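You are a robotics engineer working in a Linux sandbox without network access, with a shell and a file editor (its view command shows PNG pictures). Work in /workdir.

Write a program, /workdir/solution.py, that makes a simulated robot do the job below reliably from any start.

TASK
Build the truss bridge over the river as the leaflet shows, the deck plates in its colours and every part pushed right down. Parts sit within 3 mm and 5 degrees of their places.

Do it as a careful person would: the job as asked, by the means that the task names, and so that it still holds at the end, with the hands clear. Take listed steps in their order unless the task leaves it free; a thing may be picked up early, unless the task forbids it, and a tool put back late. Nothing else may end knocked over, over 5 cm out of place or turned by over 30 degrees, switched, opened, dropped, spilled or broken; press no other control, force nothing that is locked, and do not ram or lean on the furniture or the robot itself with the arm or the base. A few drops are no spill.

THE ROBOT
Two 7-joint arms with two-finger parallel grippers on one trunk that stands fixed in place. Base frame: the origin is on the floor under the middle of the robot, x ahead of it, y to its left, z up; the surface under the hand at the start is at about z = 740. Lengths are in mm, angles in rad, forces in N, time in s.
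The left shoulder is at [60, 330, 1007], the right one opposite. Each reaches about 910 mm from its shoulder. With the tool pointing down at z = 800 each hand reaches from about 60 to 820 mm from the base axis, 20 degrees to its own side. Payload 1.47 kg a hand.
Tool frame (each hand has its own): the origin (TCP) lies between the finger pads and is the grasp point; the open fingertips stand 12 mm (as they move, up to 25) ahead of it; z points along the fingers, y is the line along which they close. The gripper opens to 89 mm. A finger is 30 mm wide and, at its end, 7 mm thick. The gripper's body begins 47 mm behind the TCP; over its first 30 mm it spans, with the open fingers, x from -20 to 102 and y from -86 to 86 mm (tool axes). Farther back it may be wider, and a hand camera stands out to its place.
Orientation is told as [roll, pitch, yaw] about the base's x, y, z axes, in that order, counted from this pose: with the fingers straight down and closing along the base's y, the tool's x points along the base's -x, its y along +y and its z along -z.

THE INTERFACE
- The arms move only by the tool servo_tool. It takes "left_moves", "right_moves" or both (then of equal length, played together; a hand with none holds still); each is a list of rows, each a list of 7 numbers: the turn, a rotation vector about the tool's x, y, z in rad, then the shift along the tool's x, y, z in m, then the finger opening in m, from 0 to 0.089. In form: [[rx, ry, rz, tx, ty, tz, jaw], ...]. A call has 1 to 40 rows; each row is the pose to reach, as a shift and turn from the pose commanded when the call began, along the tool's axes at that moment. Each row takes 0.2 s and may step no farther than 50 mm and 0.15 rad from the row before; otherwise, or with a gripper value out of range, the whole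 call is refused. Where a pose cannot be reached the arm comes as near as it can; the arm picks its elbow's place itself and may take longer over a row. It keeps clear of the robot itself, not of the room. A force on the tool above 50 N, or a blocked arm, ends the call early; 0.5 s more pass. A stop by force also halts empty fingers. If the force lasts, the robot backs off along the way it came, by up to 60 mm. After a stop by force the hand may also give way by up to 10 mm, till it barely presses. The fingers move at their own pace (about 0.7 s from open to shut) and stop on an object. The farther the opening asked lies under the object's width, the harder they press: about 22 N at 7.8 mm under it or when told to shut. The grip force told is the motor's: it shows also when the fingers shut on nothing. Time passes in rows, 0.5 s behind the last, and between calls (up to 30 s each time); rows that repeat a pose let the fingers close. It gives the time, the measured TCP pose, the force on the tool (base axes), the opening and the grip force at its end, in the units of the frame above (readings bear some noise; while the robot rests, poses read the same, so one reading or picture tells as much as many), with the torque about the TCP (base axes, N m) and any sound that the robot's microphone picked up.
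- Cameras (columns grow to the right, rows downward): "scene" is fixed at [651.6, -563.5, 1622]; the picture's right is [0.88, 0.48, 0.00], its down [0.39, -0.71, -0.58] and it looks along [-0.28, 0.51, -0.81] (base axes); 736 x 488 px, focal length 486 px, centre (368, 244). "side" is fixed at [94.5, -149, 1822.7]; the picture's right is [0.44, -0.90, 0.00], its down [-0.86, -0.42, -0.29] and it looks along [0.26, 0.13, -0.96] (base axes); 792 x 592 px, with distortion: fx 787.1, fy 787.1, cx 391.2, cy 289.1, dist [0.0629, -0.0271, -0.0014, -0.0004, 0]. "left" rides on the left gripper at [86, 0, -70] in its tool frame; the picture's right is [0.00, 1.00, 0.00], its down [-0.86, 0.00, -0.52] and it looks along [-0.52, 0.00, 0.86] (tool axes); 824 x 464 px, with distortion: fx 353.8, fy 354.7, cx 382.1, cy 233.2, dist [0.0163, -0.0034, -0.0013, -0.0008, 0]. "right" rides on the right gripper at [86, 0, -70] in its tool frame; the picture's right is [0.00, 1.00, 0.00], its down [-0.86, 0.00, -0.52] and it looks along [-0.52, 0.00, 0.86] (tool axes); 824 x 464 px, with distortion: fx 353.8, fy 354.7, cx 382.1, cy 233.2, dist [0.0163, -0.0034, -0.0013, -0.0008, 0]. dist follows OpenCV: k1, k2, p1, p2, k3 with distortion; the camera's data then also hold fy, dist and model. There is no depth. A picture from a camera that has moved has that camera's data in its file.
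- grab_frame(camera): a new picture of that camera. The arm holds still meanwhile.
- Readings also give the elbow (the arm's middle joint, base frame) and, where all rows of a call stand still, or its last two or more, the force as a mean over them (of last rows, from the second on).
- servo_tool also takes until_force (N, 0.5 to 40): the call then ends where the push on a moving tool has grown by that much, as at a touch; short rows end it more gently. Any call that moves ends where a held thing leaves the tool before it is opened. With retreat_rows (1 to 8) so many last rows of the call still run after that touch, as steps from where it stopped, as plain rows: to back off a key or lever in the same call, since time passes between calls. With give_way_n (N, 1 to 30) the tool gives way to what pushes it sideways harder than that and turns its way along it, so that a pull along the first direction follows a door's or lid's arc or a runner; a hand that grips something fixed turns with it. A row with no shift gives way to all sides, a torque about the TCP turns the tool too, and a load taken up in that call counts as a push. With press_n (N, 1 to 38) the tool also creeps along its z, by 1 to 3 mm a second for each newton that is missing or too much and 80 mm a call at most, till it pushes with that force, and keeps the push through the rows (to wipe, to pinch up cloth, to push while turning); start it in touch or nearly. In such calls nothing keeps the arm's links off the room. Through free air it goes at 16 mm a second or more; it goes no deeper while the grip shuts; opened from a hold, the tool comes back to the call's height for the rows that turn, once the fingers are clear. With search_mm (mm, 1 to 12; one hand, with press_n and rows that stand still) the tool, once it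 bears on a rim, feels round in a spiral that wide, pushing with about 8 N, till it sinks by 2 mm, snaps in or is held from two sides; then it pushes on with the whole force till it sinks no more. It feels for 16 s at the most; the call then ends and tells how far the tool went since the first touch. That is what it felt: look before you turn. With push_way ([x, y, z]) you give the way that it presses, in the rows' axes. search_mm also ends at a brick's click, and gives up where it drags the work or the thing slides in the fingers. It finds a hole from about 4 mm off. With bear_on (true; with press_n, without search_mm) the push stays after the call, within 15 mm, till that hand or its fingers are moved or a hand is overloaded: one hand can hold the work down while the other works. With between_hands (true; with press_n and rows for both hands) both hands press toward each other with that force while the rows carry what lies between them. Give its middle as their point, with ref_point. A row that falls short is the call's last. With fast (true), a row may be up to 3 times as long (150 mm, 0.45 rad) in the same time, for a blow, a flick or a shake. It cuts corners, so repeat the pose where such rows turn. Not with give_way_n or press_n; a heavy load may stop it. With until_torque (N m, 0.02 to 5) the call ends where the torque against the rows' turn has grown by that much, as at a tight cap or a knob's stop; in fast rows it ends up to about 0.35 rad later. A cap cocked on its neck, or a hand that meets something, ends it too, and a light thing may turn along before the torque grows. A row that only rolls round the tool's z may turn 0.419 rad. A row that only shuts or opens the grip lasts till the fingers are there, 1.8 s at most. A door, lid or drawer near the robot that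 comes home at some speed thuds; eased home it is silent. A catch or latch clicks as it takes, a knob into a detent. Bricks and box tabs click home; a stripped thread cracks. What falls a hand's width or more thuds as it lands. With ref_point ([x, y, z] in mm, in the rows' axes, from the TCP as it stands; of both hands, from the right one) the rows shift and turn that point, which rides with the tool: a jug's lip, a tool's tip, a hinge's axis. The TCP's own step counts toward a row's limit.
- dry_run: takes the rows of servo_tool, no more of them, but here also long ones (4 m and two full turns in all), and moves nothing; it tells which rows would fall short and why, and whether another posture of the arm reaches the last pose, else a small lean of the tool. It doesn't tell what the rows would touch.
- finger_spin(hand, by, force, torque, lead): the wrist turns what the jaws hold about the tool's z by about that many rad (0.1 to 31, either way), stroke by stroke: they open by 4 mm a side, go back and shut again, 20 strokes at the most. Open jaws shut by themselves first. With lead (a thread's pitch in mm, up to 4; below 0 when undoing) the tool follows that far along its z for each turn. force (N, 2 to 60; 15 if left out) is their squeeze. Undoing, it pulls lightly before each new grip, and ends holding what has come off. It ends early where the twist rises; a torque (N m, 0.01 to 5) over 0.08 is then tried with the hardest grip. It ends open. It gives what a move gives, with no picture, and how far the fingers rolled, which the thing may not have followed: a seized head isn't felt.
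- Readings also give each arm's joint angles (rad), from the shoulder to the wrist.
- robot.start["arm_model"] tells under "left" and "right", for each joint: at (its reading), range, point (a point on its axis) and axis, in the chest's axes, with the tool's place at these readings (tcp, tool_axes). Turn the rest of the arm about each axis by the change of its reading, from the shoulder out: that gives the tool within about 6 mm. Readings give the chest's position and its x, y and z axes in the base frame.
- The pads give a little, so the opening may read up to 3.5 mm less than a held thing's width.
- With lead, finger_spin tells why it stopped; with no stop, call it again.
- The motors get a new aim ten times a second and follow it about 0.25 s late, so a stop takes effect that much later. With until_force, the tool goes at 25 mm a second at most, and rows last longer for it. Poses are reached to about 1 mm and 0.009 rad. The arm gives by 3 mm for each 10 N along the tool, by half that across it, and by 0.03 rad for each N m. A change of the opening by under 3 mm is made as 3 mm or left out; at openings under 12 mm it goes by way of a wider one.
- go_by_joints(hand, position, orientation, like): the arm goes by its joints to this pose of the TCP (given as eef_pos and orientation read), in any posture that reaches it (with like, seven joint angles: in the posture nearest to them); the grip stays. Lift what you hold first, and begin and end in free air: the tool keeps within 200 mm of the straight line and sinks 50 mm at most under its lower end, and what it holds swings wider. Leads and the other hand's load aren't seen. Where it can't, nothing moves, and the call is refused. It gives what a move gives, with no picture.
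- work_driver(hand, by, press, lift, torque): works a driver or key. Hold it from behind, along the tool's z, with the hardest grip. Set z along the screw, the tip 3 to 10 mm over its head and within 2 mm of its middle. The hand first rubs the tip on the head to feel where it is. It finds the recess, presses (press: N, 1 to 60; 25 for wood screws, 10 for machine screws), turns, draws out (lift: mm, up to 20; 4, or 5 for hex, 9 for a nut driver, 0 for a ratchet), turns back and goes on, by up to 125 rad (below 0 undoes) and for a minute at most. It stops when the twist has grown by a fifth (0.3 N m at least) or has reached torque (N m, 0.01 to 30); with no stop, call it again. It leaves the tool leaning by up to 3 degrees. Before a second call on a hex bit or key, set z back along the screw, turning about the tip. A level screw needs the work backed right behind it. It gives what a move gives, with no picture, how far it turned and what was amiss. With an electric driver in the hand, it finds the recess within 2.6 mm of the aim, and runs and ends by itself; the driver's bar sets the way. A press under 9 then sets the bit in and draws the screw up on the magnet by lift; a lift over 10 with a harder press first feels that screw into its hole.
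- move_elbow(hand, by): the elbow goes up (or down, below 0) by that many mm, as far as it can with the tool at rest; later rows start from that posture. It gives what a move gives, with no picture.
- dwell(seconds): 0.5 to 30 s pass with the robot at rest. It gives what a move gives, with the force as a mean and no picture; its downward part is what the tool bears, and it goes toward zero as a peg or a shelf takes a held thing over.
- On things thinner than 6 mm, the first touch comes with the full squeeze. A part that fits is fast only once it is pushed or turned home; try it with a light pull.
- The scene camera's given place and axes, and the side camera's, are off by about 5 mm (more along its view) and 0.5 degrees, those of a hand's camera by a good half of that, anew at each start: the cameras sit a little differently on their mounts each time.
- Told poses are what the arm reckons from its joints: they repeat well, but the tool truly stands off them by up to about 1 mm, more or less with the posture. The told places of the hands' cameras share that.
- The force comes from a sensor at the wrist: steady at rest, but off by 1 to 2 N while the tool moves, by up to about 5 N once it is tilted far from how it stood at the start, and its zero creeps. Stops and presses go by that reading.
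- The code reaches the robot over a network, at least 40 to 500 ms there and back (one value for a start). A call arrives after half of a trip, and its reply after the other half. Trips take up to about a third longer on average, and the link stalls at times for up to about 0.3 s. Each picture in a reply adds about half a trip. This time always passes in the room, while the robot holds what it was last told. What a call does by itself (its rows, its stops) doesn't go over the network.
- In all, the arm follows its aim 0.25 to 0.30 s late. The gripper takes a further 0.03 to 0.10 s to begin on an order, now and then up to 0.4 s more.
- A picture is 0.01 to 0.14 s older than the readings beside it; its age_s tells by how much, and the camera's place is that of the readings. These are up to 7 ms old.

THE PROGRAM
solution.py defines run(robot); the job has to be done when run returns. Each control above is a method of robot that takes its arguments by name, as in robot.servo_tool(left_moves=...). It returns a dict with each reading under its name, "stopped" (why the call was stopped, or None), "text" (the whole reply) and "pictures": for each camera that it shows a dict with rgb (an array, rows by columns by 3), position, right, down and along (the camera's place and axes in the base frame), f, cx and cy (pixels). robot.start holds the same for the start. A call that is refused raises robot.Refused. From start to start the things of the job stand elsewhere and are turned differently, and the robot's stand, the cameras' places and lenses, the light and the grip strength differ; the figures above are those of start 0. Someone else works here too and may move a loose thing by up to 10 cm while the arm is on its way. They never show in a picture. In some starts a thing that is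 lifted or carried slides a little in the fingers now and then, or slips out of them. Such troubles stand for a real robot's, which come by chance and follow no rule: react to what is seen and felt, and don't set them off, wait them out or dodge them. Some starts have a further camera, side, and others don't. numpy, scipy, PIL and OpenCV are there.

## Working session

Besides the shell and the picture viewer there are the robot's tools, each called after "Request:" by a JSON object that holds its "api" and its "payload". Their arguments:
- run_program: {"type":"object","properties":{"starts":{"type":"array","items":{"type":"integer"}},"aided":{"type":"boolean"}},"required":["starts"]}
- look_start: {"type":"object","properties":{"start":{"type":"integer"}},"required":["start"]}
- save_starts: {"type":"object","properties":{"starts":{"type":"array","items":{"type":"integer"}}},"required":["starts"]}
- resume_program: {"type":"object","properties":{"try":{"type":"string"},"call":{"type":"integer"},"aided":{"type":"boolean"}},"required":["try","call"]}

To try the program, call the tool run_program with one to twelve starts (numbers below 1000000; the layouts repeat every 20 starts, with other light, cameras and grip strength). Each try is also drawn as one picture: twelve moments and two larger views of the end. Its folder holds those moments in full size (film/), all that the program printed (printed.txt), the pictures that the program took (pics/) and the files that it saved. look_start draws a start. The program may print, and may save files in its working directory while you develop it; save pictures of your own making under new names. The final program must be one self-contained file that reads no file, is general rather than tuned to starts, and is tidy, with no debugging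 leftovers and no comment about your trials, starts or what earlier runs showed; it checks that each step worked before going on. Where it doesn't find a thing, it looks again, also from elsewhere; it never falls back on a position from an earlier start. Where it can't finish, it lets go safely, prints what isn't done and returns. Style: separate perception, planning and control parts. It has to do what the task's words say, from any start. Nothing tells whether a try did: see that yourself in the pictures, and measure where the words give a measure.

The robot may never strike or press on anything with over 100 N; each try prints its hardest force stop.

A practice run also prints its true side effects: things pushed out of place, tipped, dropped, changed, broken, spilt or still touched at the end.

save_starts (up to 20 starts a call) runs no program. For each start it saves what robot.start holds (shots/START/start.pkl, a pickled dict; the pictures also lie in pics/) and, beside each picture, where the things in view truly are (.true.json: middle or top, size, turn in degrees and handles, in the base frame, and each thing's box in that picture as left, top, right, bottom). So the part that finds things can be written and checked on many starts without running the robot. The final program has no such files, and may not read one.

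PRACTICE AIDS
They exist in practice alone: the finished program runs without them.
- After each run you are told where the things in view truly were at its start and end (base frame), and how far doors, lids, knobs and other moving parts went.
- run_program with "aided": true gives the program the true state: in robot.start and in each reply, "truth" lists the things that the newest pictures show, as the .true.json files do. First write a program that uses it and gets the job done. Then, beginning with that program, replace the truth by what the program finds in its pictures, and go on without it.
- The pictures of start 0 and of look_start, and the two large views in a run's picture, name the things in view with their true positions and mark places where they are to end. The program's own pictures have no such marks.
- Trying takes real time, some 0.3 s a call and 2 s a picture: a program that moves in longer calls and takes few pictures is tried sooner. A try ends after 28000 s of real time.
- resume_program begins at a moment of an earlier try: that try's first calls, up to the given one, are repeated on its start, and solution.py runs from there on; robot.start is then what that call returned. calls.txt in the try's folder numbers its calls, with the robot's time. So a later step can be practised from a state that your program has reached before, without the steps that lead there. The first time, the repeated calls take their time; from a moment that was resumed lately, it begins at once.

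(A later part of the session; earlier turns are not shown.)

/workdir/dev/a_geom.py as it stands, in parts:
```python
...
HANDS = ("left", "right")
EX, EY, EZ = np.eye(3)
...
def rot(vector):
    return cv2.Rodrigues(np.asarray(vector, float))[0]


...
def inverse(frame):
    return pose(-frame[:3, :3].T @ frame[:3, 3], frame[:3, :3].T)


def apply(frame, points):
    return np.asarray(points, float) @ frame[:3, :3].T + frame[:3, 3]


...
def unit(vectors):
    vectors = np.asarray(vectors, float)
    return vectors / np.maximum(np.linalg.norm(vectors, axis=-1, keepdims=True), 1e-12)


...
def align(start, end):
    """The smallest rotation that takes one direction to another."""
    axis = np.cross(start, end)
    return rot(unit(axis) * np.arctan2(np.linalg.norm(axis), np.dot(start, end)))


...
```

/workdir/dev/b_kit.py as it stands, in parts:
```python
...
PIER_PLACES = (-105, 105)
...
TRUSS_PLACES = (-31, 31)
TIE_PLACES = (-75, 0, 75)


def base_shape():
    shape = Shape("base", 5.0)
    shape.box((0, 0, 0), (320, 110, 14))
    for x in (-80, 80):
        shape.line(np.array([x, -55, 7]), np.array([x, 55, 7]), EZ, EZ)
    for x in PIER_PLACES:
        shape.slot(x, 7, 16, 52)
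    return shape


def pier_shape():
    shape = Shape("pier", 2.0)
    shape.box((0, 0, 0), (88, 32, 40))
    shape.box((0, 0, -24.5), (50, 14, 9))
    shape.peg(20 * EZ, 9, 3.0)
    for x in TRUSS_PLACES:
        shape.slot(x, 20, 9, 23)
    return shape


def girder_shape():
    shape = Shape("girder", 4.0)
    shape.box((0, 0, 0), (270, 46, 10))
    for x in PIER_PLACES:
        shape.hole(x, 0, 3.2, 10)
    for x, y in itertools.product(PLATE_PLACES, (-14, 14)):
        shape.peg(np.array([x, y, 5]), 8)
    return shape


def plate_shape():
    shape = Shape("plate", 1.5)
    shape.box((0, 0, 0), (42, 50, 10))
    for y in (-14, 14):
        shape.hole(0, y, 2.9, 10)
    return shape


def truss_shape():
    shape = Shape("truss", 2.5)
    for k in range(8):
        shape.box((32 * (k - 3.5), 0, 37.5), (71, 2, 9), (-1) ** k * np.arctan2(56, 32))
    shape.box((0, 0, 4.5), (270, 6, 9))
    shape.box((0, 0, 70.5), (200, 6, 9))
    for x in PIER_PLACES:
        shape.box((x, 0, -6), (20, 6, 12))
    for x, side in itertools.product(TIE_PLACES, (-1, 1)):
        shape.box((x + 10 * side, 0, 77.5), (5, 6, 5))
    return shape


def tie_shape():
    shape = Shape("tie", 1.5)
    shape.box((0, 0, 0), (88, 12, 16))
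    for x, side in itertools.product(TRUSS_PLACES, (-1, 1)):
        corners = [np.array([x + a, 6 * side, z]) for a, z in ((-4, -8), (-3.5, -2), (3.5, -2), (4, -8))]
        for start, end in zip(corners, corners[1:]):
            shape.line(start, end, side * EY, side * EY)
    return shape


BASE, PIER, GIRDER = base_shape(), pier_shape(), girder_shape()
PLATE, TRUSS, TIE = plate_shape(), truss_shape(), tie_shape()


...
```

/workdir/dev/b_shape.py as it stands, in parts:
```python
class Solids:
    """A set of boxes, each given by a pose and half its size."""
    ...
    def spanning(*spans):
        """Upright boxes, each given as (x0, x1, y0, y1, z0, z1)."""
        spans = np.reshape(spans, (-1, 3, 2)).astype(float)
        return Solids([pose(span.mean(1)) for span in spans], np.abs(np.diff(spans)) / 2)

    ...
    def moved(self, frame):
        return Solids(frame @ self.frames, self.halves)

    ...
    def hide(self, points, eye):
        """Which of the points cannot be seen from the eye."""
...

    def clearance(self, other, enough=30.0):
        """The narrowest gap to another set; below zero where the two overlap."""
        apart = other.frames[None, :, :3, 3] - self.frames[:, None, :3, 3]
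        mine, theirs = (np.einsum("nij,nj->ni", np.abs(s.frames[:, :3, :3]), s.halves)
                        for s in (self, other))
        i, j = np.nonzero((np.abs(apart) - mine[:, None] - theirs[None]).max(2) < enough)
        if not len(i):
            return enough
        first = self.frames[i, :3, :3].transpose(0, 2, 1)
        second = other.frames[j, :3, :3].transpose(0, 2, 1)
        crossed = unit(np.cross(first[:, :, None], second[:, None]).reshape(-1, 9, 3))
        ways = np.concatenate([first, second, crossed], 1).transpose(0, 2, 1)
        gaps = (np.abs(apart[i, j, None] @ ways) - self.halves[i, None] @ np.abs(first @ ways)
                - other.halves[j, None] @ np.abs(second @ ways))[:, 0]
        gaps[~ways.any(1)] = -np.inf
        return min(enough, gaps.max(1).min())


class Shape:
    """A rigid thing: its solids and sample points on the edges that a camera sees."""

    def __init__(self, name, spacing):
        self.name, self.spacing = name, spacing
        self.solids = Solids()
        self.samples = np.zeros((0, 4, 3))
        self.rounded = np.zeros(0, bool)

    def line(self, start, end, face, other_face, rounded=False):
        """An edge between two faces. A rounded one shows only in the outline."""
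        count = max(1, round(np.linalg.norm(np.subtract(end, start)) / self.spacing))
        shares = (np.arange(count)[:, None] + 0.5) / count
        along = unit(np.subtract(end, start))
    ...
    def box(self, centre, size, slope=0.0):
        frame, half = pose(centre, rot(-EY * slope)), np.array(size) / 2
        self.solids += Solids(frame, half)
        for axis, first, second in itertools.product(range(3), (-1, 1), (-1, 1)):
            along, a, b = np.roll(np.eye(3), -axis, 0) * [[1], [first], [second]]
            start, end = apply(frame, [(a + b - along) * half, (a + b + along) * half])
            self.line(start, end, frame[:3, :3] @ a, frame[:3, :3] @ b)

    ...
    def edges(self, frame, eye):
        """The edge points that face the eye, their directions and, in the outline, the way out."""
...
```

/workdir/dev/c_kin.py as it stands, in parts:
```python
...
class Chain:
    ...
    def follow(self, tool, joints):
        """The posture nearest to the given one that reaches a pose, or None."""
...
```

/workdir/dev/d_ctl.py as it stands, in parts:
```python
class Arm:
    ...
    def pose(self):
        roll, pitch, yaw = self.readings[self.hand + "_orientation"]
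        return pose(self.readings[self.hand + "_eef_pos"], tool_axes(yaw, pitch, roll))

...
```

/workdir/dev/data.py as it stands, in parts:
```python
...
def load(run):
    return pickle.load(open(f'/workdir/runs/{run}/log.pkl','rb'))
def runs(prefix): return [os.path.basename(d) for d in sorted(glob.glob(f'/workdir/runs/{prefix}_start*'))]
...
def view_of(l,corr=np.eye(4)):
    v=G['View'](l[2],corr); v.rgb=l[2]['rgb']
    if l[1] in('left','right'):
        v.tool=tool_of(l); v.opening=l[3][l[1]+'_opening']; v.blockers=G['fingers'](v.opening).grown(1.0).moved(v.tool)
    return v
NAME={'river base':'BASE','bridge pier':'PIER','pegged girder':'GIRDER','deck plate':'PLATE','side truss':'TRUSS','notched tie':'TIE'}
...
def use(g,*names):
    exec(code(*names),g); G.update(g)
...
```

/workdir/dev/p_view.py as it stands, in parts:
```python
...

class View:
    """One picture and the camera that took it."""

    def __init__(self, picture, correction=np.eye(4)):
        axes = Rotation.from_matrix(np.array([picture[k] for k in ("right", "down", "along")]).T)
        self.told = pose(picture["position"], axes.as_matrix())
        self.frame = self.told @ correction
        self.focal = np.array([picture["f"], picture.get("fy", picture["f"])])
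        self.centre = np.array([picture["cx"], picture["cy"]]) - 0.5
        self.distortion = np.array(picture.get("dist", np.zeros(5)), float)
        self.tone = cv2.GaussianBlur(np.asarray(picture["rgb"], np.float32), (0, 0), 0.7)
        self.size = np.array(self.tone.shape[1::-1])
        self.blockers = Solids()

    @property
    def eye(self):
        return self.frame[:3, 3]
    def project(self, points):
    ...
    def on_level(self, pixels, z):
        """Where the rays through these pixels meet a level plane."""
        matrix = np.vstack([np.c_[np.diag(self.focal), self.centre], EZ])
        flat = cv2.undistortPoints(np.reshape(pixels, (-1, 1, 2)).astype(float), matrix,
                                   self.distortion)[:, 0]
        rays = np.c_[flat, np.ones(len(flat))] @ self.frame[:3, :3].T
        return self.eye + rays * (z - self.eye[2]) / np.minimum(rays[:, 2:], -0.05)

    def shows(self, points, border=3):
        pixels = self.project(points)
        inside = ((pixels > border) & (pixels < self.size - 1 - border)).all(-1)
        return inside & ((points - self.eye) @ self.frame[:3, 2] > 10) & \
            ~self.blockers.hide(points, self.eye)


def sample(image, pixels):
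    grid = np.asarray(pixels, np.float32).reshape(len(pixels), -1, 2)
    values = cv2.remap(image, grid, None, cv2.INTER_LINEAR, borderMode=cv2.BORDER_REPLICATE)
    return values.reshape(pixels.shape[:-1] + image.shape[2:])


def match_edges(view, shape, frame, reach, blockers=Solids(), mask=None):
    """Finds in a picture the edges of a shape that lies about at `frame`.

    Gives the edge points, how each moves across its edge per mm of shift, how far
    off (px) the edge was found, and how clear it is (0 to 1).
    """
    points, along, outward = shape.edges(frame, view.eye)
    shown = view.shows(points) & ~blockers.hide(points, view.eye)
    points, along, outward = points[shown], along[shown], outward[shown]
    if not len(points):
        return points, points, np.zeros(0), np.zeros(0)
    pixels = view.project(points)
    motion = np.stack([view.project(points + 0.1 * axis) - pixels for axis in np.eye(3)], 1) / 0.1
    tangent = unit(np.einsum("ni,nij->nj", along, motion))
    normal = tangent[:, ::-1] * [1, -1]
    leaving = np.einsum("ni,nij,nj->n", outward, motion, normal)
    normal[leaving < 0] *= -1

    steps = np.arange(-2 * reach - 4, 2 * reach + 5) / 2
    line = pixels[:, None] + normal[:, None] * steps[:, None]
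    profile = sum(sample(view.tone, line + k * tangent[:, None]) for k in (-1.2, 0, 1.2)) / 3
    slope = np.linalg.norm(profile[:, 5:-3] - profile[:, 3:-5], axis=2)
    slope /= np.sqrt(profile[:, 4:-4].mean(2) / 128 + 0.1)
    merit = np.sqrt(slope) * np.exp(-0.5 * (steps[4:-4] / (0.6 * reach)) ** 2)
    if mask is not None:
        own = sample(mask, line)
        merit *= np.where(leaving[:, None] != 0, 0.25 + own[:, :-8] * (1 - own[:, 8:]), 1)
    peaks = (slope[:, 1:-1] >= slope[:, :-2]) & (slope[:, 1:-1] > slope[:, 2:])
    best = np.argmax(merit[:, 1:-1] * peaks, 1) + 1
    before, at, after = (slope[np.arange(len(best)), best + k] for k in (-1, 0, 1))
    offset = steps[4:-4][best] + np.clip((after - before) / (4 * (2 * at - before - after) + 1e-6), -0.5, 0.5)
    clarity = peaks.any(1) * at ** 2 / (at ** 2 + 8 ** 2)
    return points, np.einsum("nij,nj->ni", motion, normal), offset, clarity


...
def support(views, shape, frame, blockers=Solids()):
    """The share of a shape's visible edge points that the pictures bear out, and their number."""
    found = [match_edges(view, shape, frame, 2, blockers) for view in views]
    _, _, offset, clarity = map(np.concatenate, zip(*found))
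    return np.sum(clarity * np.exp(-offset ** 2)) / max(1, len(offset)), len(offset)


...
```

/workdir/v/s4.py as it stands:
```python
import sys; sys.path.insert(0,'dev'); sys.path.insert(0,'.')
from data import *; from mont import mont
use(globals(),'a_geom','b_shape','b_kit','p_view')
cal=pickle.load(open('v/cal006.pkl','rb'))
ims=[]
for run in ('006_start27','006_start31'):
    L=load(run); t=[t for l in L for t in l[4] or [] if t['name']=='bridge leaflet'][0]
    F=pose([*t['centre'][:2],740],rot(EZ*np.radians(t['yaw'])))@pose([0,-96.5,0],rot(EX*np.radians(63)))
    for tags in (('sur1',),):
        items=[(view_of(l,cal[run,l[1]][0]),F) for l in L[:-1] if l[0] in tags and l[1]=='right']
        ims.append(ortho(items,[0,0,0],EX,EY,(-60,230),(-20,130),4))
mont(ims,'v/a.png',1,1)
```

View /workdir/v/a.png

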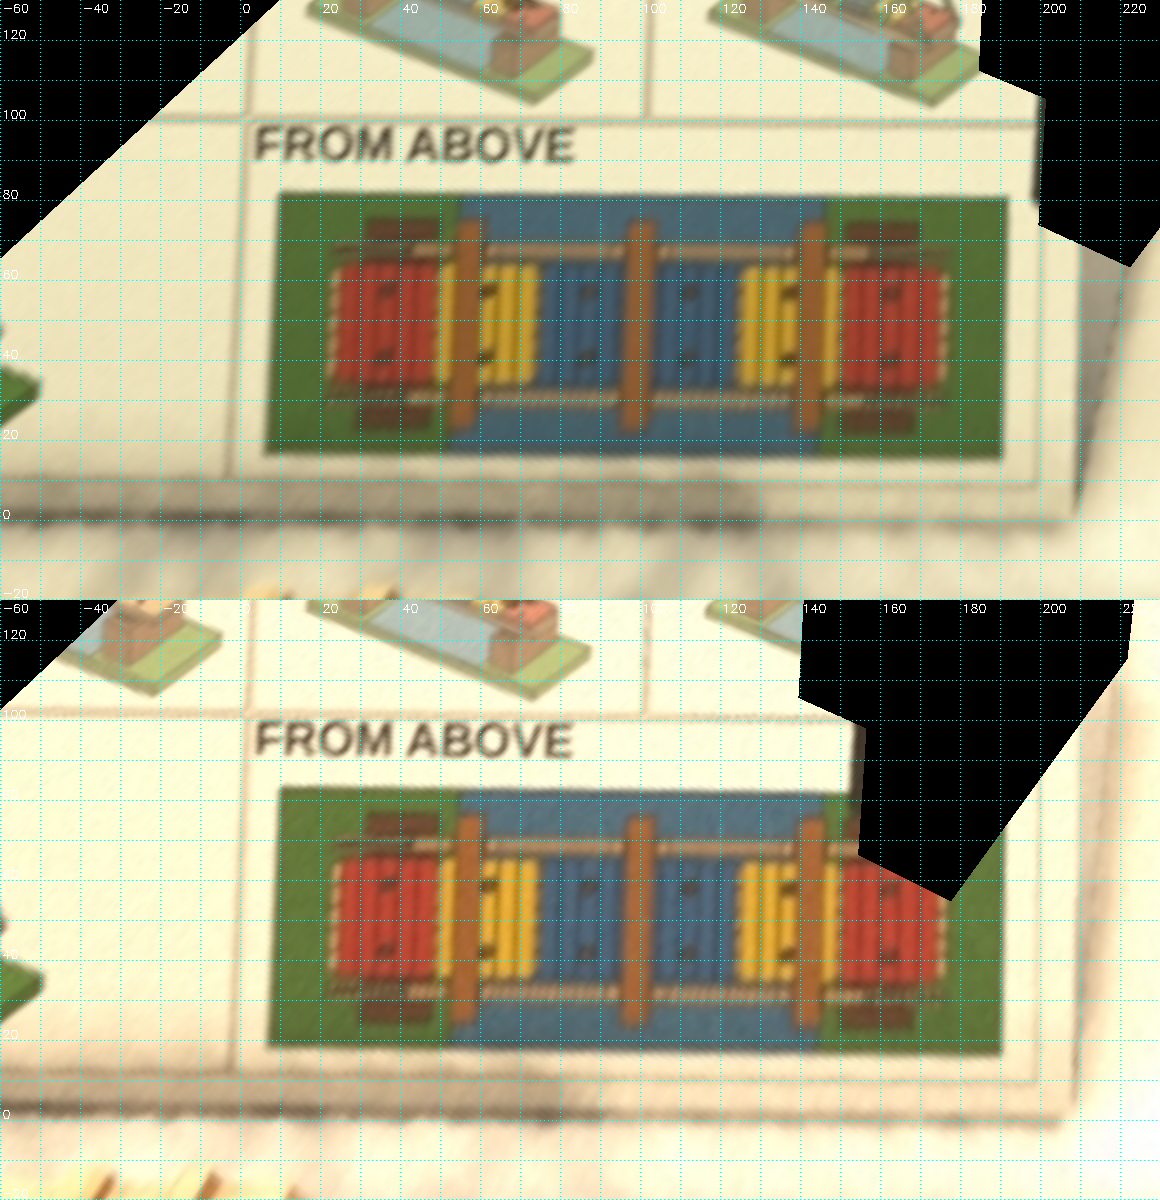

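```bash
cd /workdir && sed -i 's/radians(63)/radians(70)/; s/(-60,230),(-20,130),4/(-10,230),(-10,110),4/' v/s4.py && python v/s4.py
```

```text
(no output)
```

View /workdir/v/a.png

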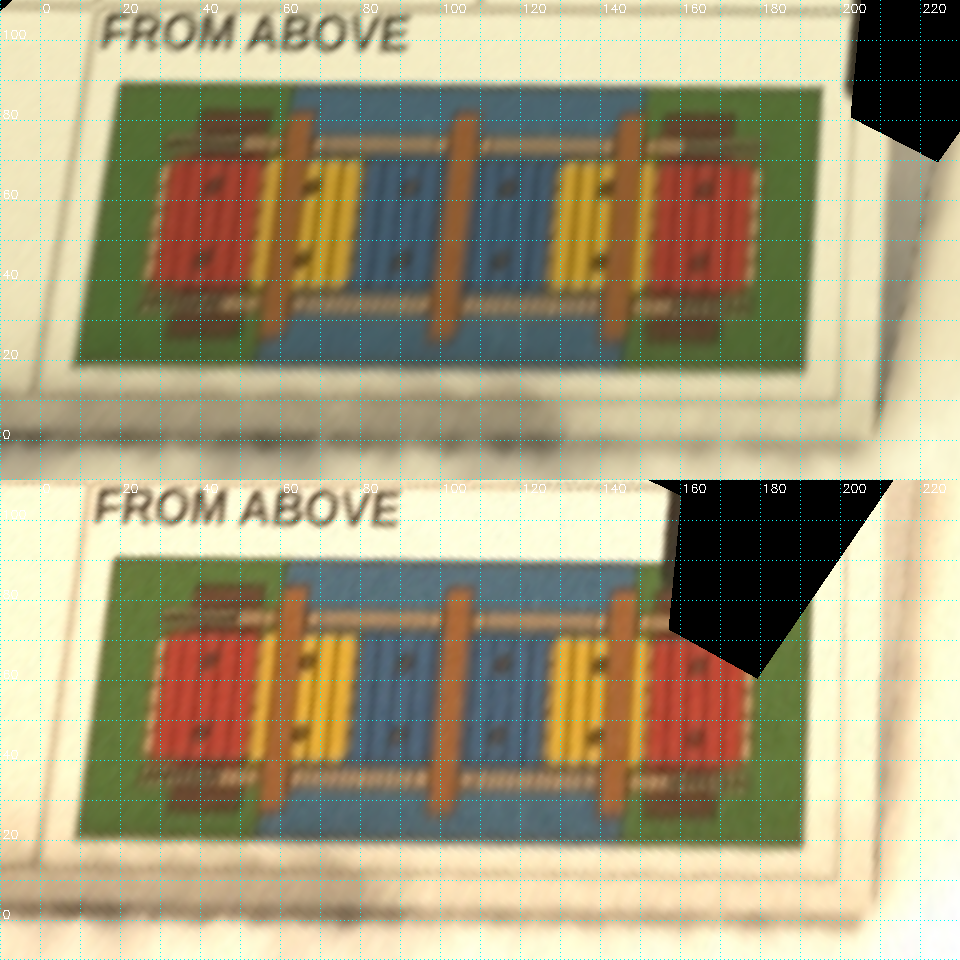

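```bash
cd /workdir && sed -i 's/radians(70)/radians(60)/; s/(-10,230),(-10,110),4/(-10,230),(-10,100),4/' v/s4.py && python v/s4.py
```

```text
(no output)
```

View /workdir/v/a.png

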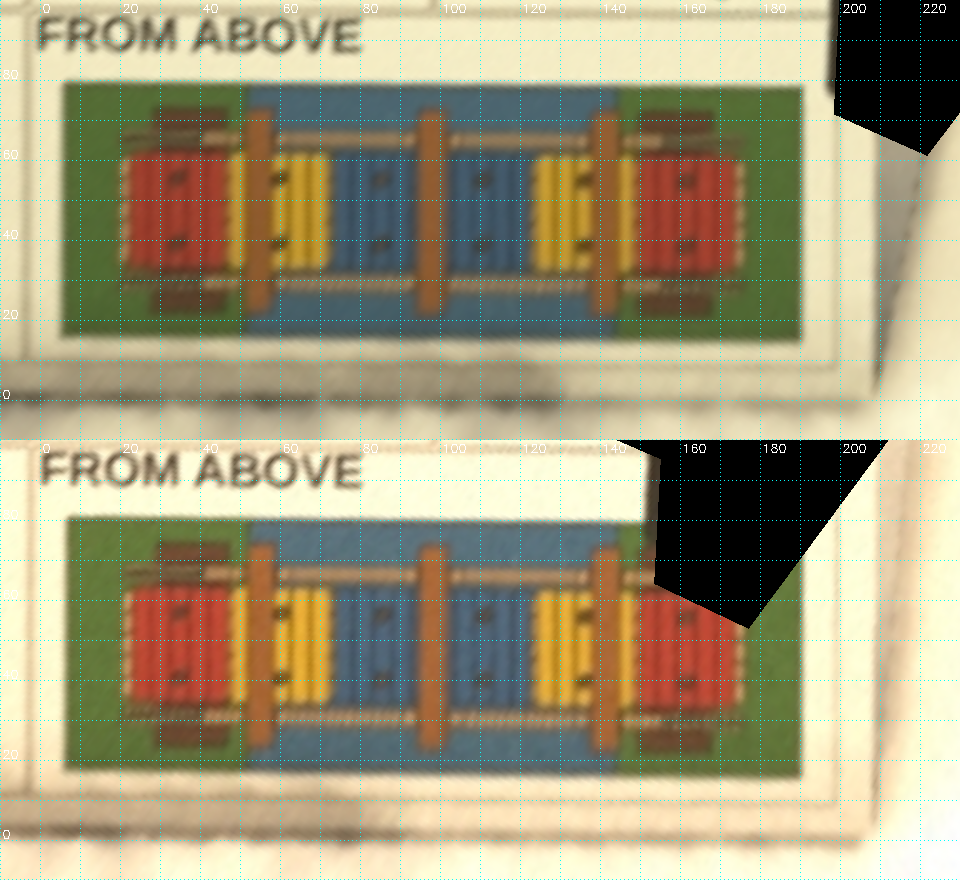

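```bash
cd /workdir
python - <<'E'
import re
p='dev/p_view.py'; s=open(p).read()
s=s.replace('''class View:
    """One picture and the camera that took it."""

    def __init__(self, picture, correction=np.eye(4)):
''','''# Each tint is a region of log(red / green), log(blue / green), bounded by lines.
TINTS = {
    "red": [(1, 0, 0.55)],
    "yellow": [(-0.7, -0.7, 0.3), (1, 0, -0.17)],
    "blue": [(-0.7, 0.7, 0.25), (0, 1, 0.08)],
    "green": [(-1, 0, 0.15), (0, -1, 0.18)],
    "wood": [(0.7, -0.7, 0.12), (0.7, 0.7, -0.34), (-1, 0, -0.58), (1, 0, -0.1)],
}


class View:
    """One picture and the camera that took it."""

    def __init__(self, picture, correction=np.eye(4), cast=None):
''')
s=s.replace('''        self.blockers = Solids()

    @property
    def eye''','''        self.chroma = np.log((self.tone[..., ::2] + 8) / (self.tone[..., 1:2] + 8))
        self.cast = np.median(self.chroma[::8, ::8], (0, 1)) if cast is None else cast
        self.blockers = Solids()
        self.masks = {}

    @property
    def eye''')
s=s.replace('''            ~self.blockers.hide(points, self.eye)

''','''            ~self.blockers.hide(points, self.eye)

    def mask(self, tint):
        """How surely (0 to 1) each pixel has that tint."""
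        if tint not in self.masks:
            inside = np.min([(self.chroma - self.cast) @ (a, b) - limit
                             for a, b, limit in TINTS[tint]], 0)
            self.masks[tint] = np.clip(0.5 + inside / 0.1, 0, 1).astype(np.float32)
        return self.masks[tint]

    def covered(self, solids):
        """The pixels on which some solids appear."""
        image = np.zeros(self.size[::-1], np.uint8)
        for corners in solids.corners():
            cv2.fillConvexPoly(image, cv2.convexHull(self.project(corners).astype(np.int32)), 1)
        return image > 0

''',1)
s=s.replace('''def match_edges(view''','''def edge_normals(view, points, along, outward):
    """Edge points in a picture: their pixels, the way across the edge (outward in an
    outline), their motion that way per mm of shift, and which lie in the outline."""
    pixels = view.project(points)
    motion = (view.project(points[:, None] + 0.1 * np.eye(3)) - pixels[:, None]) / 0.1
    normal = unit(np.einsum("ni,nij->nj", along, motion))[:, ::-1] * [1, -1]
    leaving = np.einsum("ni,nij,nj->n", outward, motion, normal)
    normal[leaving < 0] *= -1
    return pixels, normal, np.einsum("nij,nj->ni", motion, normal), leaving != 0


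def match_edges(view''')
s=s.replace('''    points, along, outward = points[shown], along[shown], outward[shown]
    if not len(points):
        return points, points, np.zeros(0), np.zeros(0)
    pixels = view.project(points)
    motion = np.stack([view.project(points + 0.1 * axis) - pixels for axis in np.eye(3)], 1) / 0.1
    tangent = unit(np.einsum("ni,nij->nj", along, motion))
    normal = tangent[:, ::-1] * [1, -1]
    leaving = np.einsum("ni,nij,nj->n", outward, motion, normal)
    normal[leaving < 0] *= -1
''','''    points = points[shown]
    if not len(points):
        return points, points, np.zeros(0), np.zeros(0)
    pixels, normal, motion, outline = edge_normals(view, points, along[shown], outward[shown])
    tangent = normal[:, ::-1] * [1, -1]
''')
s=s.replace("np.where(leaving[:, None] != 0,","np.where(outline[:, None],")
s=s.replace('return points, np.einsum("nij,nj->ni", motion, normal), offset, clarity','return points, motion, offset, clarity')
open(p,'w').write(s)

p='dev/b_shape.py'; s=open(p).read()
s=s.replace('''    def clearance(self''','''    def height(self, points):
        """The highest top of these upright boxes over each of the points."""
        local = (points - self.frames[:, None, :3, 3]) @ self.frames[:, :3, :2]
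        over = (np.abs(local) < self.halves[:, None, :2]).all(2)
        return np.where(over, (self.frames[:, 2, 3] + self.halves[:, 2])[:, None], -np.inf).max(0)

    def clearance(self''')
open(p,'w').write(s)
E
cat > dev/q_find.py <<'E'


# ----------------------------------------------------------------------------
# Perception: finding things
# ----------------------------------------------------------------------------

class Sketch:
    """The coarse look of a thing: the edges of its main box and spots of known tint.

    The first spot is the anchor from which a search starts.
    """

    def __init__(self, size, spots=None):
        self.shape = Shape("sketch", sum(size) / 18)
        self.shape.box((0, 0, 0), size)
        self.step = 14 / np.linalg.norm(size)
        steps = [np.linspace(-1, 1, 1 + 2 * int(np.ceil(side / max(size) * 2))) * (side / 2 - 4)
                 for side in size]
        inner = np.array(sorted(itertools.product(*steps), key=np.linalg.norm))
        self.spots = spots or {None: inner}

    def tints(self, tint):
        return [name or tint for name in self.spots]

    def probes(self, view, frame):
        """What to look for at a pose: groups of pixels, each with its layer and its weight.

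        Layers 0 to 7 are edges by direction, 8 is the lack of the first tint, and the
        tints follow.
        """
        pixels, normal, _, outline = edge_normals(view, *self.shape.edges(frame, view.eye))
        groups = [(pixels, np.round(np.arctan2(normal[:, 1], normal[:, 0]) * 8 / np.pi) % 8, 0.45),
                  ((pixels + 6 * normal)[outline], 8, 0.2)]
        return groups + [(view.project(apply(frame, spots)), 9 + k, 0.35 / len(self.spots))
                         for k, spots in enumerate(self.spots.values())]


def edge_layers(view):
    """For eight directions: how clearly an edge of that direction runs near each pixel."""
    scaled = np.sqrt(view.tone * 128)
    right, down = (cv2.Sobel(scaled, -1, *order, scale=0.25) for order in ((1, 0), (0, 1)))
    xx, xy, yy = ((a * b).sum(2) for a, b in ((right, right), (right, down), (down, down)))
    layers = []
    for angle in np.arange(8) * np.pi / 4:
        power = np.maximum((xx - yy) * np.cos(angle) + 2 * xy * np.sin(angle) - 0.5 * (xx + yy), 0)
        clear = (power / (power + 40)).astype(np.float32)
        layers.append(cv2.GaussianBlur(cv2.dilate(clear, np.ones((3, 3))), (0, 0), 1.5))
    return layers


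def scan(view, sketch, tint, stances, ground, ignored=Solids()):
    """Rough poses at which a picture may show a thing, the likeliest first.

    A stance is a list of attitudes with the height of the anchor over the ground.
    """
    masks = [view.mask(name) for name in sketch.tints(tint)]
    layers = np.array(edge_layers(view) + [1 - masks[0]] + masks)
    layers[:, view.covered(view.blockers)] = 0.45
    border = 300
    layers = np.pad(layers, ((0, 0), (border, border), (border, border)), constant_values=0.35)
    strides = np.array([1, layers.shape[2]])
    seeds = (cv2.blur(masks[0], (5, 5)) > 0.6) & ~view.covered(view.blockers + ignored)
    seeds = 2 * np.argwhere(seeds[::2, ::2])[:, ::-1]
    if not len(seeds):
        return []
    anchor = next(iter(sketch.spots.values()))[0]
    found = []
    for attitudes, height in stances:
        places = ground(view, seeds, height)
        usable = np.isfinite(places[:, 2])
        pixels, places = seeds[usable], places[usable]
        tiles = pixels // 64 @ [1, 64]
        scores, turns = np.zeros(len(pixels)), np.zeros(len(pixels), int)
        for tile in np.unique(tiles):
            members = np.nonzero(tiles == tile)[0]
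            middle = places[members].mean(0)
            starts = (pixels[members] + border) @ strides
            results = np.zeros((len(attitudes), len(members)))
            for result, axes in zip(results, attitudes):
                for probes, layer, weight in sketch.probes(view, pose(middle - axes @ anchor, axes)):
                    offsets = np.clip(np.round(probes - view.project(middle)), -border, border)
                    offsets = (offsets @ strides + layer * layers[0].size).astype(int)
                    result += weight * layers.take(starts[:, None] + offsets).mean(1)
            scores[members], turns[members] = results.max(0), results.argmax(0)
        for _ in range(5):
            if not scores.any():
                break
            best = scores.argmax()
            axes = attitudes[turns[best]]
            found.append((scores[best], pose(places[best] - axes @ anchor, axes)))
            scores[np.linalg.norm(places - places[best], axis=1) < 18] = 0
    return sorted(found, key=lambda item: -item[0])
E
cat > v/t1.py <<'E'
import sys,time; sys.path.insert(0,'dev'); sys.path.insert(0,'.')
from data import *; from mont import mont
use(globals(),'a_geom','b_shape','b_kit','p_view','q_find')
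cal=pickle.load(open('v/cal006.pkl','rb'))
grid=lambda xs,ys,z:np.array([(x,y,z) for x in xs for y in ys],float)
BS=Sketch((320,110,14),{'blue':grid((0,-35,35,-70,70),(0,-40,40),7),'green':grid((-145,-125,-90,90,125,145),(-40,40),7)})
for run in runs('006')+runs('008')[:6]:
    L=load(run); t=[t for t in L[-1][4] if t['name']=='river base'][0]; o=[]
    for l in L[:-1]:
        if l[0]!='first' : continue
        v=view_of(l); t0=time.time()
        st=[([rot(EZ*a) for a in -np.pi/2+np.arange(-0.4,0.41,BS.step)],25)]
        f=scan(v,BS,None,st,lambda v,p,h:v.on_level(p,740+h))
        o.append('%s %.2f %s %.1fs'%(l[1][0],f[0][0],np.round(f[0][1][:2,3]-t['centre'][:2]),time.time()-t0))
    print(run,*o,sep=' | ')
E
python v/t1.py
```

```text
006_start20 | l 0.90 [-3. -1.] 0.4s | r 0.90 [-5. -6.] 0.3s | s 0.77 [-3. -4.] 0.2s
006_start21 | l 0.92 [ 7. -7.] 0.3s | r 0.91 [-3.  2.] 0.2s | s 0.88 [-16.   1.] 0.2s
006_start23 | l 0.84 [ 0. -0.] 0.3s | r 0.90 [ -1. -11.] 0.2s | s 0.94 [-3.  9.] 0.2s
006_start25 | l 0.91 [-2.  4.] 0.3s | r 0.91 [0. 1.] 0.2s | s 0.95 [-5. -2.] 0.2s
006_start26 | l 0.86 [0. 5.] 0.3s | r 0.83 [-3. -2.] 0.2s | s 0.94 [3. 5.] 0.2s
006_start27 | l 0.90 [1. 1.] 0.3s | r 0.89 [-1. -0.] 0.2s | s 0.92 [2. 9.] 0.2s
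006_start29 | l 0.90 [4. 1.] 0.3s | r 0.90 [ 4. -6.] 0.2s | s 0.82 [-2.  8.] 0.2s
006_start31 | l 0.77 [-4. -6.] 0.2s | r 0.84 [ 0. -3.] 0.2s | s 0.91 [-1.  7.] 0.2s
006_start34 | l 0.84 [-1. -5.] 0.3s | r 0.92 [-3.  2.] 0.3s | s 0.93 [  2. -12.] 0.2s
006_start35 | l 0.92 [-0. -3.] 0.3s | r 0.89 [ 1. -1.] 0.2s | s 0.91 [-1. 18.] 0.3s
006_start36 | l 0.85 [4. 4.] 0.2s | r 0.85 [-4. -2.] 0.2s | s 0.83 [ 2. -8.] 0.3s
006_start38 | l 0.89 [-3.  5.] 0.2s | r 0.91 [ 0. -5.] 0.2s | s 0.89 [-12. -10.] 0.2s
008_start40 | l 0.90 [1. 5.] 0.3s | r 0.85 [3. 4.] 0.3s | s 0.90 [-1. -9.] 0.3s
008_start41 | l 0.87 [-1.  1.] 0.4s | r 0.90 [ 2. -4.] 0.3s | s 0.94 [-5. -4.] 0.5s
008_start42 | l 0.90 [ 1. -6.] 0.4s | r 0.86 [ 0. -3.] 0.3s | s 0.92 [-0. -5.] 0.3s
008_start43 | l 0.80 [1. 4.] 0.3s | r 0.91 [0. 7.] 0.2s | s 0.94 [-3. -1.] 0.2s
008_start44 | l 0.86 [3. 3.] 0.4s | r 0.91 [3. 1.] 0.3s | s 0.45 [  302. -1327.] 0.1s
008_start48 | l 0.81 [1. 3.] 0.3s | r 0.92 [0. 7.] 0.2s | s 0.88 [ 14. -18.] 0.2s
```

```bash
cd /workdir && python - <<'E'
p='dev/b_shape.py'; s=open(p).read()
s=s.replace('''    """A rigid thing: its solids and sample points on the edges that a camera sees."""

    def __init__(self, name, spacing):
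        self.name, self.spacing = name, spacing
''','''    """A rigid thing: its solids and sample points on the edges that a camera sees."""

    def __init__(self, name, size, spacing):
        self.name, self.size, self.spacing = name, np.array(size, float), spacing
''')
open(p,'w').write(s)
p='dev/b_kit.py'; s=open(p).read()
s=s.replace('''Shape("base", 5.0)
    shape.box((0, 0, 0), (320, 110, 14))''','''Shape("base", (320, 110, 14), 5.0)
    shape.box((0, 0, 0), shape.size)''')
s=s.replace('''Shape("pier", 2.0)
    shape.box((0, 0, 0), (88, 32, 40))''','''Shape("pier", (88, 32, 40), 2.0)
    shape.box((0, 0, 0), shape.size)''')
s=s.replace('''Shape("girder", 4.0)
    shape.box((0, 0, 0), (270, 46, 10))''','''Shape("girder", (270, 46, 10), 4.0)
    shape.box((0, 0, 0), shape.size)''')
s=s.replace('''Shape("plate", 1.5)
    shape.box((0, 0, 0), (42, 50, 10))''','''Shape("plate", (42, 50, 10), 1.5)
    shape.box((0, 0, 0), shape.size)''')
s=s.replace('''Shape("tie", 1.5)
    shape.box((0, 0, 0), (88, 12, 16))''','''Shape("tie", (88, 12, 16), 1.5)
    shape.box((0, 0, 0), shape.size)''')
a=s.index('def truss_shape'); b=s.index('def tie_shape')
s=s[:a]+'''def truss_shape():
    shape = Shape("truss", (270, 6, 75), 2.5)
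    for k in range(8):
        shape.box((32 * (k - 3.5), 0, 0), (71, 2, 9), (-1) ** k * np.arctan2(56, 32))
    shape.box((0, 0, -33), (270, 6, 9))
    shape.box((0, 0, 33), (200, 6, 9))
    for x in PIER_PLACES:
        shape.box((x, 0, -43.5), (20, 6, 12))
    for x, side in itertools.product(TIE_PLACES, (-1, 1)):
        shape.box((x + 10 * side, 0, 40), (5, 6, 5))
    return shape


'''+s[b:]
s=s.replace('''BASE, PIER, GIRDER = base_shape(), pier_shape(), girder_shape()
PLATE, TRUSS, TIE = plate_shape(), truss_shape(), tie_shape()
''','''def plan_shape():
    """The leaflet's drawing of the bridge from above."""
    shape = Shape("plan", PLAN_SCALE * BASE.size * [1, 1, 0.01], 3.0)
    shape.box((0, 0, 0), shape.size)
    return shape


BASE, PIER, GIRDER = base_shape(), pier_shape(), girder_shape()
PLATE, TRUSS, TIE, PLAN = plate_shape(), truss_shape(), tie_shape(), plan_shape()
''')
s=s.replace('''TIE_PLACES = (-75, 0, 75)
''','''TIE_PLACES = (-75, 0, 75)
PLATE_TINTS = ("red", "yellow", "blue")
PLAN_SCALE = 0.578
PLAN_ON_LEAFLET = pose(axes=rot(EX * np.pi / 3)) @ pose((98, 48, 0))
''')
open(p,'w').write(s)
p='dev/q_find.py'; s=open(p).read()
s=s.replace('Shape("sketch", sum(size) / 18)','Shape("sketch", size, sum(size) / 18)')
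s+='''

def grid(*steps):
    return np.array(list(itertools.product(*steps)), float)


SKETCHES = {shape: Sketch(shape.size) for shape in (PIER, GIRDER, PLATE, TIE)}
SKETCHES[BASE] = Sketch(BASE.size, {"blue": grid((0, -35, 35, -70, 70), (0, -40, 40), [7]),
                                    "green": grid((-145, -125, -90, 90, 125, 145), (-40, 40), [7])})
SKETCHES[PLAN] = Sketch(PLAN.size, {"green": grid((86, -86, 55, -55), (0, -28, 28), [0])[:8],
                                    "blue": grid((-35, -12, 12, 35), (-28, 28), [0])})
SKETCHES[TRUSS] = Sketch(TRUSS.size, {"green": grid((16, -16, 48, -48, 80, -80, 112, -112), [0], [0]),
                                      "wood": grid(range(-90, 91, 30), [0], (-33, 33))})
RESTS = {PIER: (EZ, EY, EX), GIRDER: (EZ,), PLATE: (EZ,), TRUSS: (EY,), TIE: (EZ, EY, EX)}
HALF_TURN = pose(axes=rot(EX * np.pi))


def stances(shape):
    """The ways in which a loose part may lie, for `scan`."""
    yaws = np.arange(0, 2 * np.pi if shape is TRUSS else np.pi, SKETCHES[shape].step)
    return [([rot(EZ * yaw) @ align(up, EZ) for yaw in yaws],
             (shape.solids.corners() @ up).max()) for up in RESTS[shape]]


def credit(views, shape, tint, frame, blockers=Solids()):
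    """How well (0 to 1) the pictures bear out a thing at a pose, by its edges and its tints."""
    edges, count = support(views, shape, frame, blockers)
    sketch, tinted = SKETCHES[shape], [np.zeros(0)]
    for view, (name, spots) in itertools.product(views, sketch.spots.items()):
        points = apply(frame, spots)
        points = points[view.shows(points) & ~blockers.hide(points, view.eye)]
        if len(points):
            tinted.append(sample(view.mask(name or tint), view.project(points)))
    tinted = np.concatenate(tinted)
    return edges * count / (count + 10) * (0.4 + 0.6 * tinted.sum() / max(1, len(tinted)))
'''
open(p,'w').write(s)
E
cat > dev/r_bench.py <<'E'


class Part:
    def __init__(self, shape, tint, frame):
        self.shape, self.tint, self.frame = shape, tint, frame
        self.seated = False

    @property
    def solids(self):
        return self.shape.solids.moved(self.frame)


def mirrored(*spans):
    return Solids.spanning(*[(side * x0, side * x1, *rest) for x0, x1, *rest in spans
                             for side in (-1, 1)])


class Bench:
    """What is known of the workplace.

    The site frame lies in the middle of the base, with x along the bridge and y away
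    from the robot.
    """

    GROUNDS = Solids.spanning((-800, 800, -185, 800, -60, -18), (-380, 380, -130, 180, -18, -7),
                              (-160, 160, -55, 55, -7, 7))
    FITTINGS = mirrored(
        (142, 166, 56, 64, -7, 2), (142, 166, -64, -56, -7, 2),
        (161, 168, 38, 64, -7, 2), (161, 168, -64, -38, -7, 2),
        (217, 227, 64.5, 135.5, -7, 6), (242, 252, 64.5, 135.5, -7, 6),
        (217, 252, 64.5, 74, -7, 6), (217, 252, 126, 135.5, -7, 6),
        (87, 123, 92, 98.5, -7, 6), (87, 123, 107.5, 148.5, -7, 6), (87, 123, 157.5, 164, -7, 6))
    RACK_PLACES = (103, 153)

    def __init__(self, site):
        self.site = site
        self.grounds = self.GROUNDS.moved(site)
        self.fittings = self.FITTINGS.moved(site)
        self.leaflet = Solids()
        self.parts = []

    @property
    def table(self):
        return self.site[2, 3] - 18

    def standing(self, *left_out):
        """Everything that stands on the table, board and base, but for some parts."""
        return sum((part.solids for part in self.parts if part not in left_out),
                   self.fittings + self.leaflet)

    def obstacles(self, *left_out):
        return self.grounds + self.standing(*left_out)

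    def ground(self, view, pixels, height):
        """The points that the pixels show at a height over the ground; NaN out of the work area."""
        points = view.on_level(pixels, self.table + height)
        for level in self.grounds.frames[1:, 2, 3] + self.grounds.halves[1:, 2]:
            higher = view.on_level(pixels, level + height)
            above = self.grounds.height(higher) > level - 1
            points[above] = higher[above]
        local = apply(inverse(self.site), points)
        points[(np.abs(local[:, :2] - [0, 100]) > [600, 320]).any(1)] = np.nan
        return points

    def candidates(self, views, shape, tint, thorough):
        """Fitted poses at which the pictures may show a part, each with its credit."""
        blockers = self.standing()
        ignored = self.leaflet
        if not thorough:
            ignored = blockers + Solids(self.grounds.frames[2], self.grounds.halves[2])
        rough = [(score, frame, view) for view in views for score, frame in
                 scan(view, SKETCHES[shape], tint, stances(shape), self.ground, ignored)]
        tried, found = [], []
        for score, frame, view in sorted(rough, key=lambda item: -item[0]):
            if score < 0.55 or len(tried) == 14:
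                break
            if any(np.abs(frame[:3, 3] - other[:3, 3]).max() < 8 and
                   np.abs(np.diag(frame[:3, :3].T @ other[:3, :3])).min() > 0.95 for other in tried):
                continue
            tried.append(frame)
            seeing = [other for other in views if other.shows(frame[None, :3, 3])[0]]
            for start in (frame,) if shape in (PLATE, TRUSS) else (frame, frame @ HALF_TURN):
                fitted = fit([view], shape, start, [5, 5, 4, 0.05, 0.05, 0.2], (6, 4), blockers, tint)
                fitted = fit(seeing or [view], shape, fitted, [5, 5, 8, 0.2, 0.2, 0.2],
                             (9, 6, 4, 3, 2), blockers, tint)
                found.append((credit(seeing or [view], shape, tint, fitted, blockers), fitted, score))
        return found
E
cat > v/t2.py <<'E'
import sys,time; sys.path.insert(0,'dev'); sys.path.insert(0,'.')
from data import *; from mont import mont
use(globals(),'a_geom','b_shape','b_kit','p_view','q_find','r_bench')
cal=pickle.load(open('v/cal006.pkl','rb'))
def board_cast(views,B):
    P=apply(B,grid([*range(-370,-170,8),*range(170,370,8)],range(-120,175,8),[-7]))
    return np.median(np.concatenate([sample(v.chroma,v.project(P[v.shows(P)])) for v in views if v.shows(P).any()]),0)
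res=[]
for run in runs('006')[int(sys.argv[1])::2]:
    L=load(run); T=L[-1][4]
    for h in HANDS:
        if (run,h) not in cal or (h=='right' and run[-2:] in('23','26')): continue
        corr,B=cal[run,h]
        views=[view_of(l,corr) for l in L[:-1] if l[1]==h and l[0] in('first','sur0','sur1')]
        c=board_cast(views,B)
        for v in views: v.cast=c
        b=Bench(B)
        lf=[t for l in L for t in l[4] or [] if t['name']=='bridge leaflet']
        t0=time.time()
        st=[([B[:3,:3]@rot(EZ*a)@PLAN_ON_LEAFLET[:3,:3] for a in np.arange(-0.4,0.41,0.06)],PLAN_ON_LEAFLET[2,3])]
        pl=sorted([(s,f) for v in views for s,f in scan(v,SKETCHES[PLAN],None,st,lambda v,p,hh:v.on_level(p,740+hh))],key=lambda x:-x[0])
        f=fit(views,PLAN,pl[0][1],[8,8,1,.005,.005,.1],(8,5,3,2)); LF=f@inverse(PLAN_ON_LEAFLET)
        print(run,h,'plan %.2f %.2f'%(pl[0][0],credit(views,PLAN,None,f)),(apply(LF,[0,96.5,0])[:2]-lf[0]['centre'][:2]).round(0) if lf else '',end=' ')
        b.leaflet=Solids(pose(axes=rot(EX*np.pi/3))@pose((0,153,-3)),(210,153,3)).moved(LF)
        for y in b.RACK_PLACES: b.parts.append(Part(TRUSS,'wood',B@pose((0,y,43.5))))
        for sh,tint in [(PLATE,'red'),(PLATE,'yellow'),(PLATE,'blue'),(GIRDER,'wood'),(PIER,'wood'),(TIE,'wood')]:
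            for cr,f,sc in b.candidates(views,sh,tint,False):
                tt=[t for t in T if NAME.get(t['name'])==sh.name.upper()]
                t=min(tt,key=lambda t:np.linalg.norm(t['centre']-f[:3,3]))
                d=f[:3,3]-t['centre']+([0,0,4] if sh is GIRDER else 0)
                res.append(dict(run=run,h=h,sh=sh.name,tint=tint,cr=cr,sc=sc,f=f,t=t,d=d,tilt=np.degrees(np.arccos(np.clip(f[2,2],-1,1))),pen=sh.solids.moved(f).clearance(b.obstacles()),B=B))
        print('%.0fs'%(time.time()-t0),flush=True)
pickle.dump(res,open('v/t2_%s.pkl'%sys.argv[1],'wb'))
E
export OMP_NUM_THREADS=1 OPENBLAS_NUM_THREADS=1; (python v/t2.py 0 > v/o0.txt 2>&1 & python v/t2.py 1 > v/o1.txt 2>&1; wait); cat v/o0.txt v/o1.txt
```

```text
006_start20 left plan 0.64 0.33  16s
006_start20 right plan 0.86 0.75  17s
006_start23 left plan 0.59 0.32  14s
006_start26 left plan 0.62 0.19 [-199.   80.] 15s
006_start29 left plan 0.66 0.65  18s
006_start29 right plan 0.89 0.74  16s
006_start34 left plan 0.61 0.31  13s
006_start34 right plan 0.87 0.89  16s
006_start36 left plan 0.59 0.31 [-210.   94.] 16s
006_start36 right plan 0.87 0.80 [-0. -0.] 16s
006_start21 left plan 0.62 0.32  17s
006_start21 right plan 0.88 0.88  16s
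006_start25 left plan 0.64 0.33  15s
006_start25 right plan 0.88 0.82  16s
006_start27 left plan 0.62 0.19 [-201.   93.] 16s
006_start27 right plan 0.83 0.88 [-0. -1.] 16s
006_start31 left plan 0.57 0.28 [-265.   79.] 17s
006_start31 right plan 0.83 0.85 [ 1. -1.] 16s
006_start35 left plan 0.65 0.30  15s
006_start35 right plan 0.88 0.85  17s
006_start38 left plan 0.63 0.33 [-205.   96.] 16s
006_start38 right plan 0.87 0.74 [-2. -3.] 16s
```

```bash
cd /workdir && cat > v/t3.py <<'E'
import sys; sys.path.insert(0,'dev')
from data import *
R=sum((pickle.load(open(f'v/t2_{k}.pkl','rb')) for k in (0,1)),[])
for sh in('plate','girder','pier','tie'):
    S=[r for r in R if r['sh']==sh]
    good=lambda r:np.linalg.norm(r['d'])<4.5 and abs(r['tilt']-r['t']['tilt'])<15
    near=lambda r:np.linalg.norm(r['d'])<25
    best={}
    for r in S:
        if near(r):
            k=(r['run'],r['h'],tuple(r['t']['centre']))
            if k not in best or r['cr']>best[k]['cr']: best[k]=r
    own=[r for r in best.values() if (r['t']['centre'][1]-r['B'][1,3])*(1 if r['h']=='left' else -1)>-70]
    G=[r for r in own if good(r)]
    print(sh,'n',len(S),'own',len(own),'good',len(G),'credit',np.percentile([r['cr'] for r in G],[0,10,50,100]),'scan',np.percentile([r['sc'] for r in G],[0,10,50]),'pen',np.percentile([r['pen'] for r in G],[0,10,50]))
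    print('   d mean',np.mean([r['d'] for r in G],0),'sd',np.std([r['d'] for r in G],0),'tilt err',np.percentile([abs(r['tilt']-r['t']['tilt']) for r in G],[50,90,100]))
    for r in own:
        if not good(r): print('   BAD',r['run'],r['h'],r['t']['centre'],r['t']['tilt'],'cr %.2f tilt %.0f pen %.1f'%(r['cr'],r['tilt'],r['pen']),r['d'])
    F=sorted([r for r in S if not near(r)],key=lambda r:-r['cr'])
    print('   false',[(round(r['cr'],2),round(r['pen'])) for r in F[:10]])
E
python v/t3.py | sed 's/np.float64//g'
```

```text
plate n 330 own 66 good 55 credit [0.5  0.66 0.73 0.82] scan [0.6  0.87 0.92] pen [-24.09  -7.22  -1.45]
   d mean [-0.18  0.45 -0.59] sd [0.96 0.96 1.4 ] tilt err [ 1.8   7.69 11.21]
   BAD 006_start20 left [628.0, 334.0, 745.0] 0 cr 0.64 tilt 19 pen -13.9 [ 3.05 -0.71 -5.1 ]
   BAD 006_start20 right [312.0, -389.0, 745.0] 0 cr 0.68 tilt 17 pen -11.7 [-0.17  0.36 -4.6 ]
   BAD 006_start29 right [406.0, -364.0, 745.0] 0 cr 0.75 tilt 5 pen -9.0 [-0.64 -1.63 -6.42]
   BAD 006_start29 right [608.0, -286.0, 745.0] 0 cr 0.80 tilt 2 pen -6.5 [ 3.08 -1.39 -5.73]
   BAD 006_start36 left [786.0, 326.0, 745.0] 0 cr 0.62 tilt 13 pen -12.9 [ 1.82  1.09 -5.95]
   BAD 006_start21 left [586.0, 287.0, 745.0] 0 cr 0.83 tilt 3 pen -9.3 [ 2.26 -2.47 -7.75]
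   BAD 006_start21 left [305.0, 345.0, 756.0] 0 cr 0.61 tilt 1 pen 4.1 [-0.12 -2.2   4.32]
   BAD 006_start21 right [560.0, -305.0, 753.0] 15 cr 0.65 tilt 11 pen -9.6 [ 1.49  0.92 -4.55]
   BAD 006_start27 left [650.0, 352.0, 745.0] 0 cr 0.63 tilt 23 pen -21.0 [  4.24  -0.85 -11.2 ]
   BAD 006_start31 left [806.0, 300.0, 745.0] 0 cr 0.58 tilt 12 pen -10.9 [ 0.53 -0.13 -5.22]
   BAD 006_start31 right [408.0, -322.0, 756.0] 22 cr 0.43 tilt 13 pen -7.7 [-0.71  2.63 -5.32]
   false [((0.44), -8), ((0.41), -7), ((0.4), -6), ((0.38), -4), ((0.38), -3), ((0.38), -7), ((0.38), -5), ((0.38), -10), ((0.37), -6), ((0.37), -1)]Traceback (most recent call last):
  File "/workdir/v/t3.py", line 15, in <module>
    print(sh,'n',len(S),'own',len(own),'good',len(G),'credit',np.percentile([r['cr'] for r in G],[0,10,50,100]),'scan',np.percentile([r['sc'] for r in G],[0,10,50]),'pen',np.percentile([r['pen'] for r in G],[0,10,50]))
                                                              ~~~~~~~~~~~~~^^^^^^^^^^^^^^^^^^^^^^^^^^^^^^^^^^^^
    return _quantile_unchecked(
        a, q, axis, out, overwrite_input, method, keepdims, weights)
    return _ureduce(a,
                    func=_quantile_ureduce_func,
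    ...<5 lines>...
                    overwrite_input=overwrite_input,
                    method=method)
    r = func(a, **kwargs)
    result = _quantile(arr,
                       quantiles=q,
    ...<2 lines>...
                       out=out,
                       weights=wgt)
    slices_having_nans = np.isnan(arr[-1, ...])
                                  ~~~^^^^^^^^^
IndexError: index -1 is out of bounds for axis 0 with size 0
```

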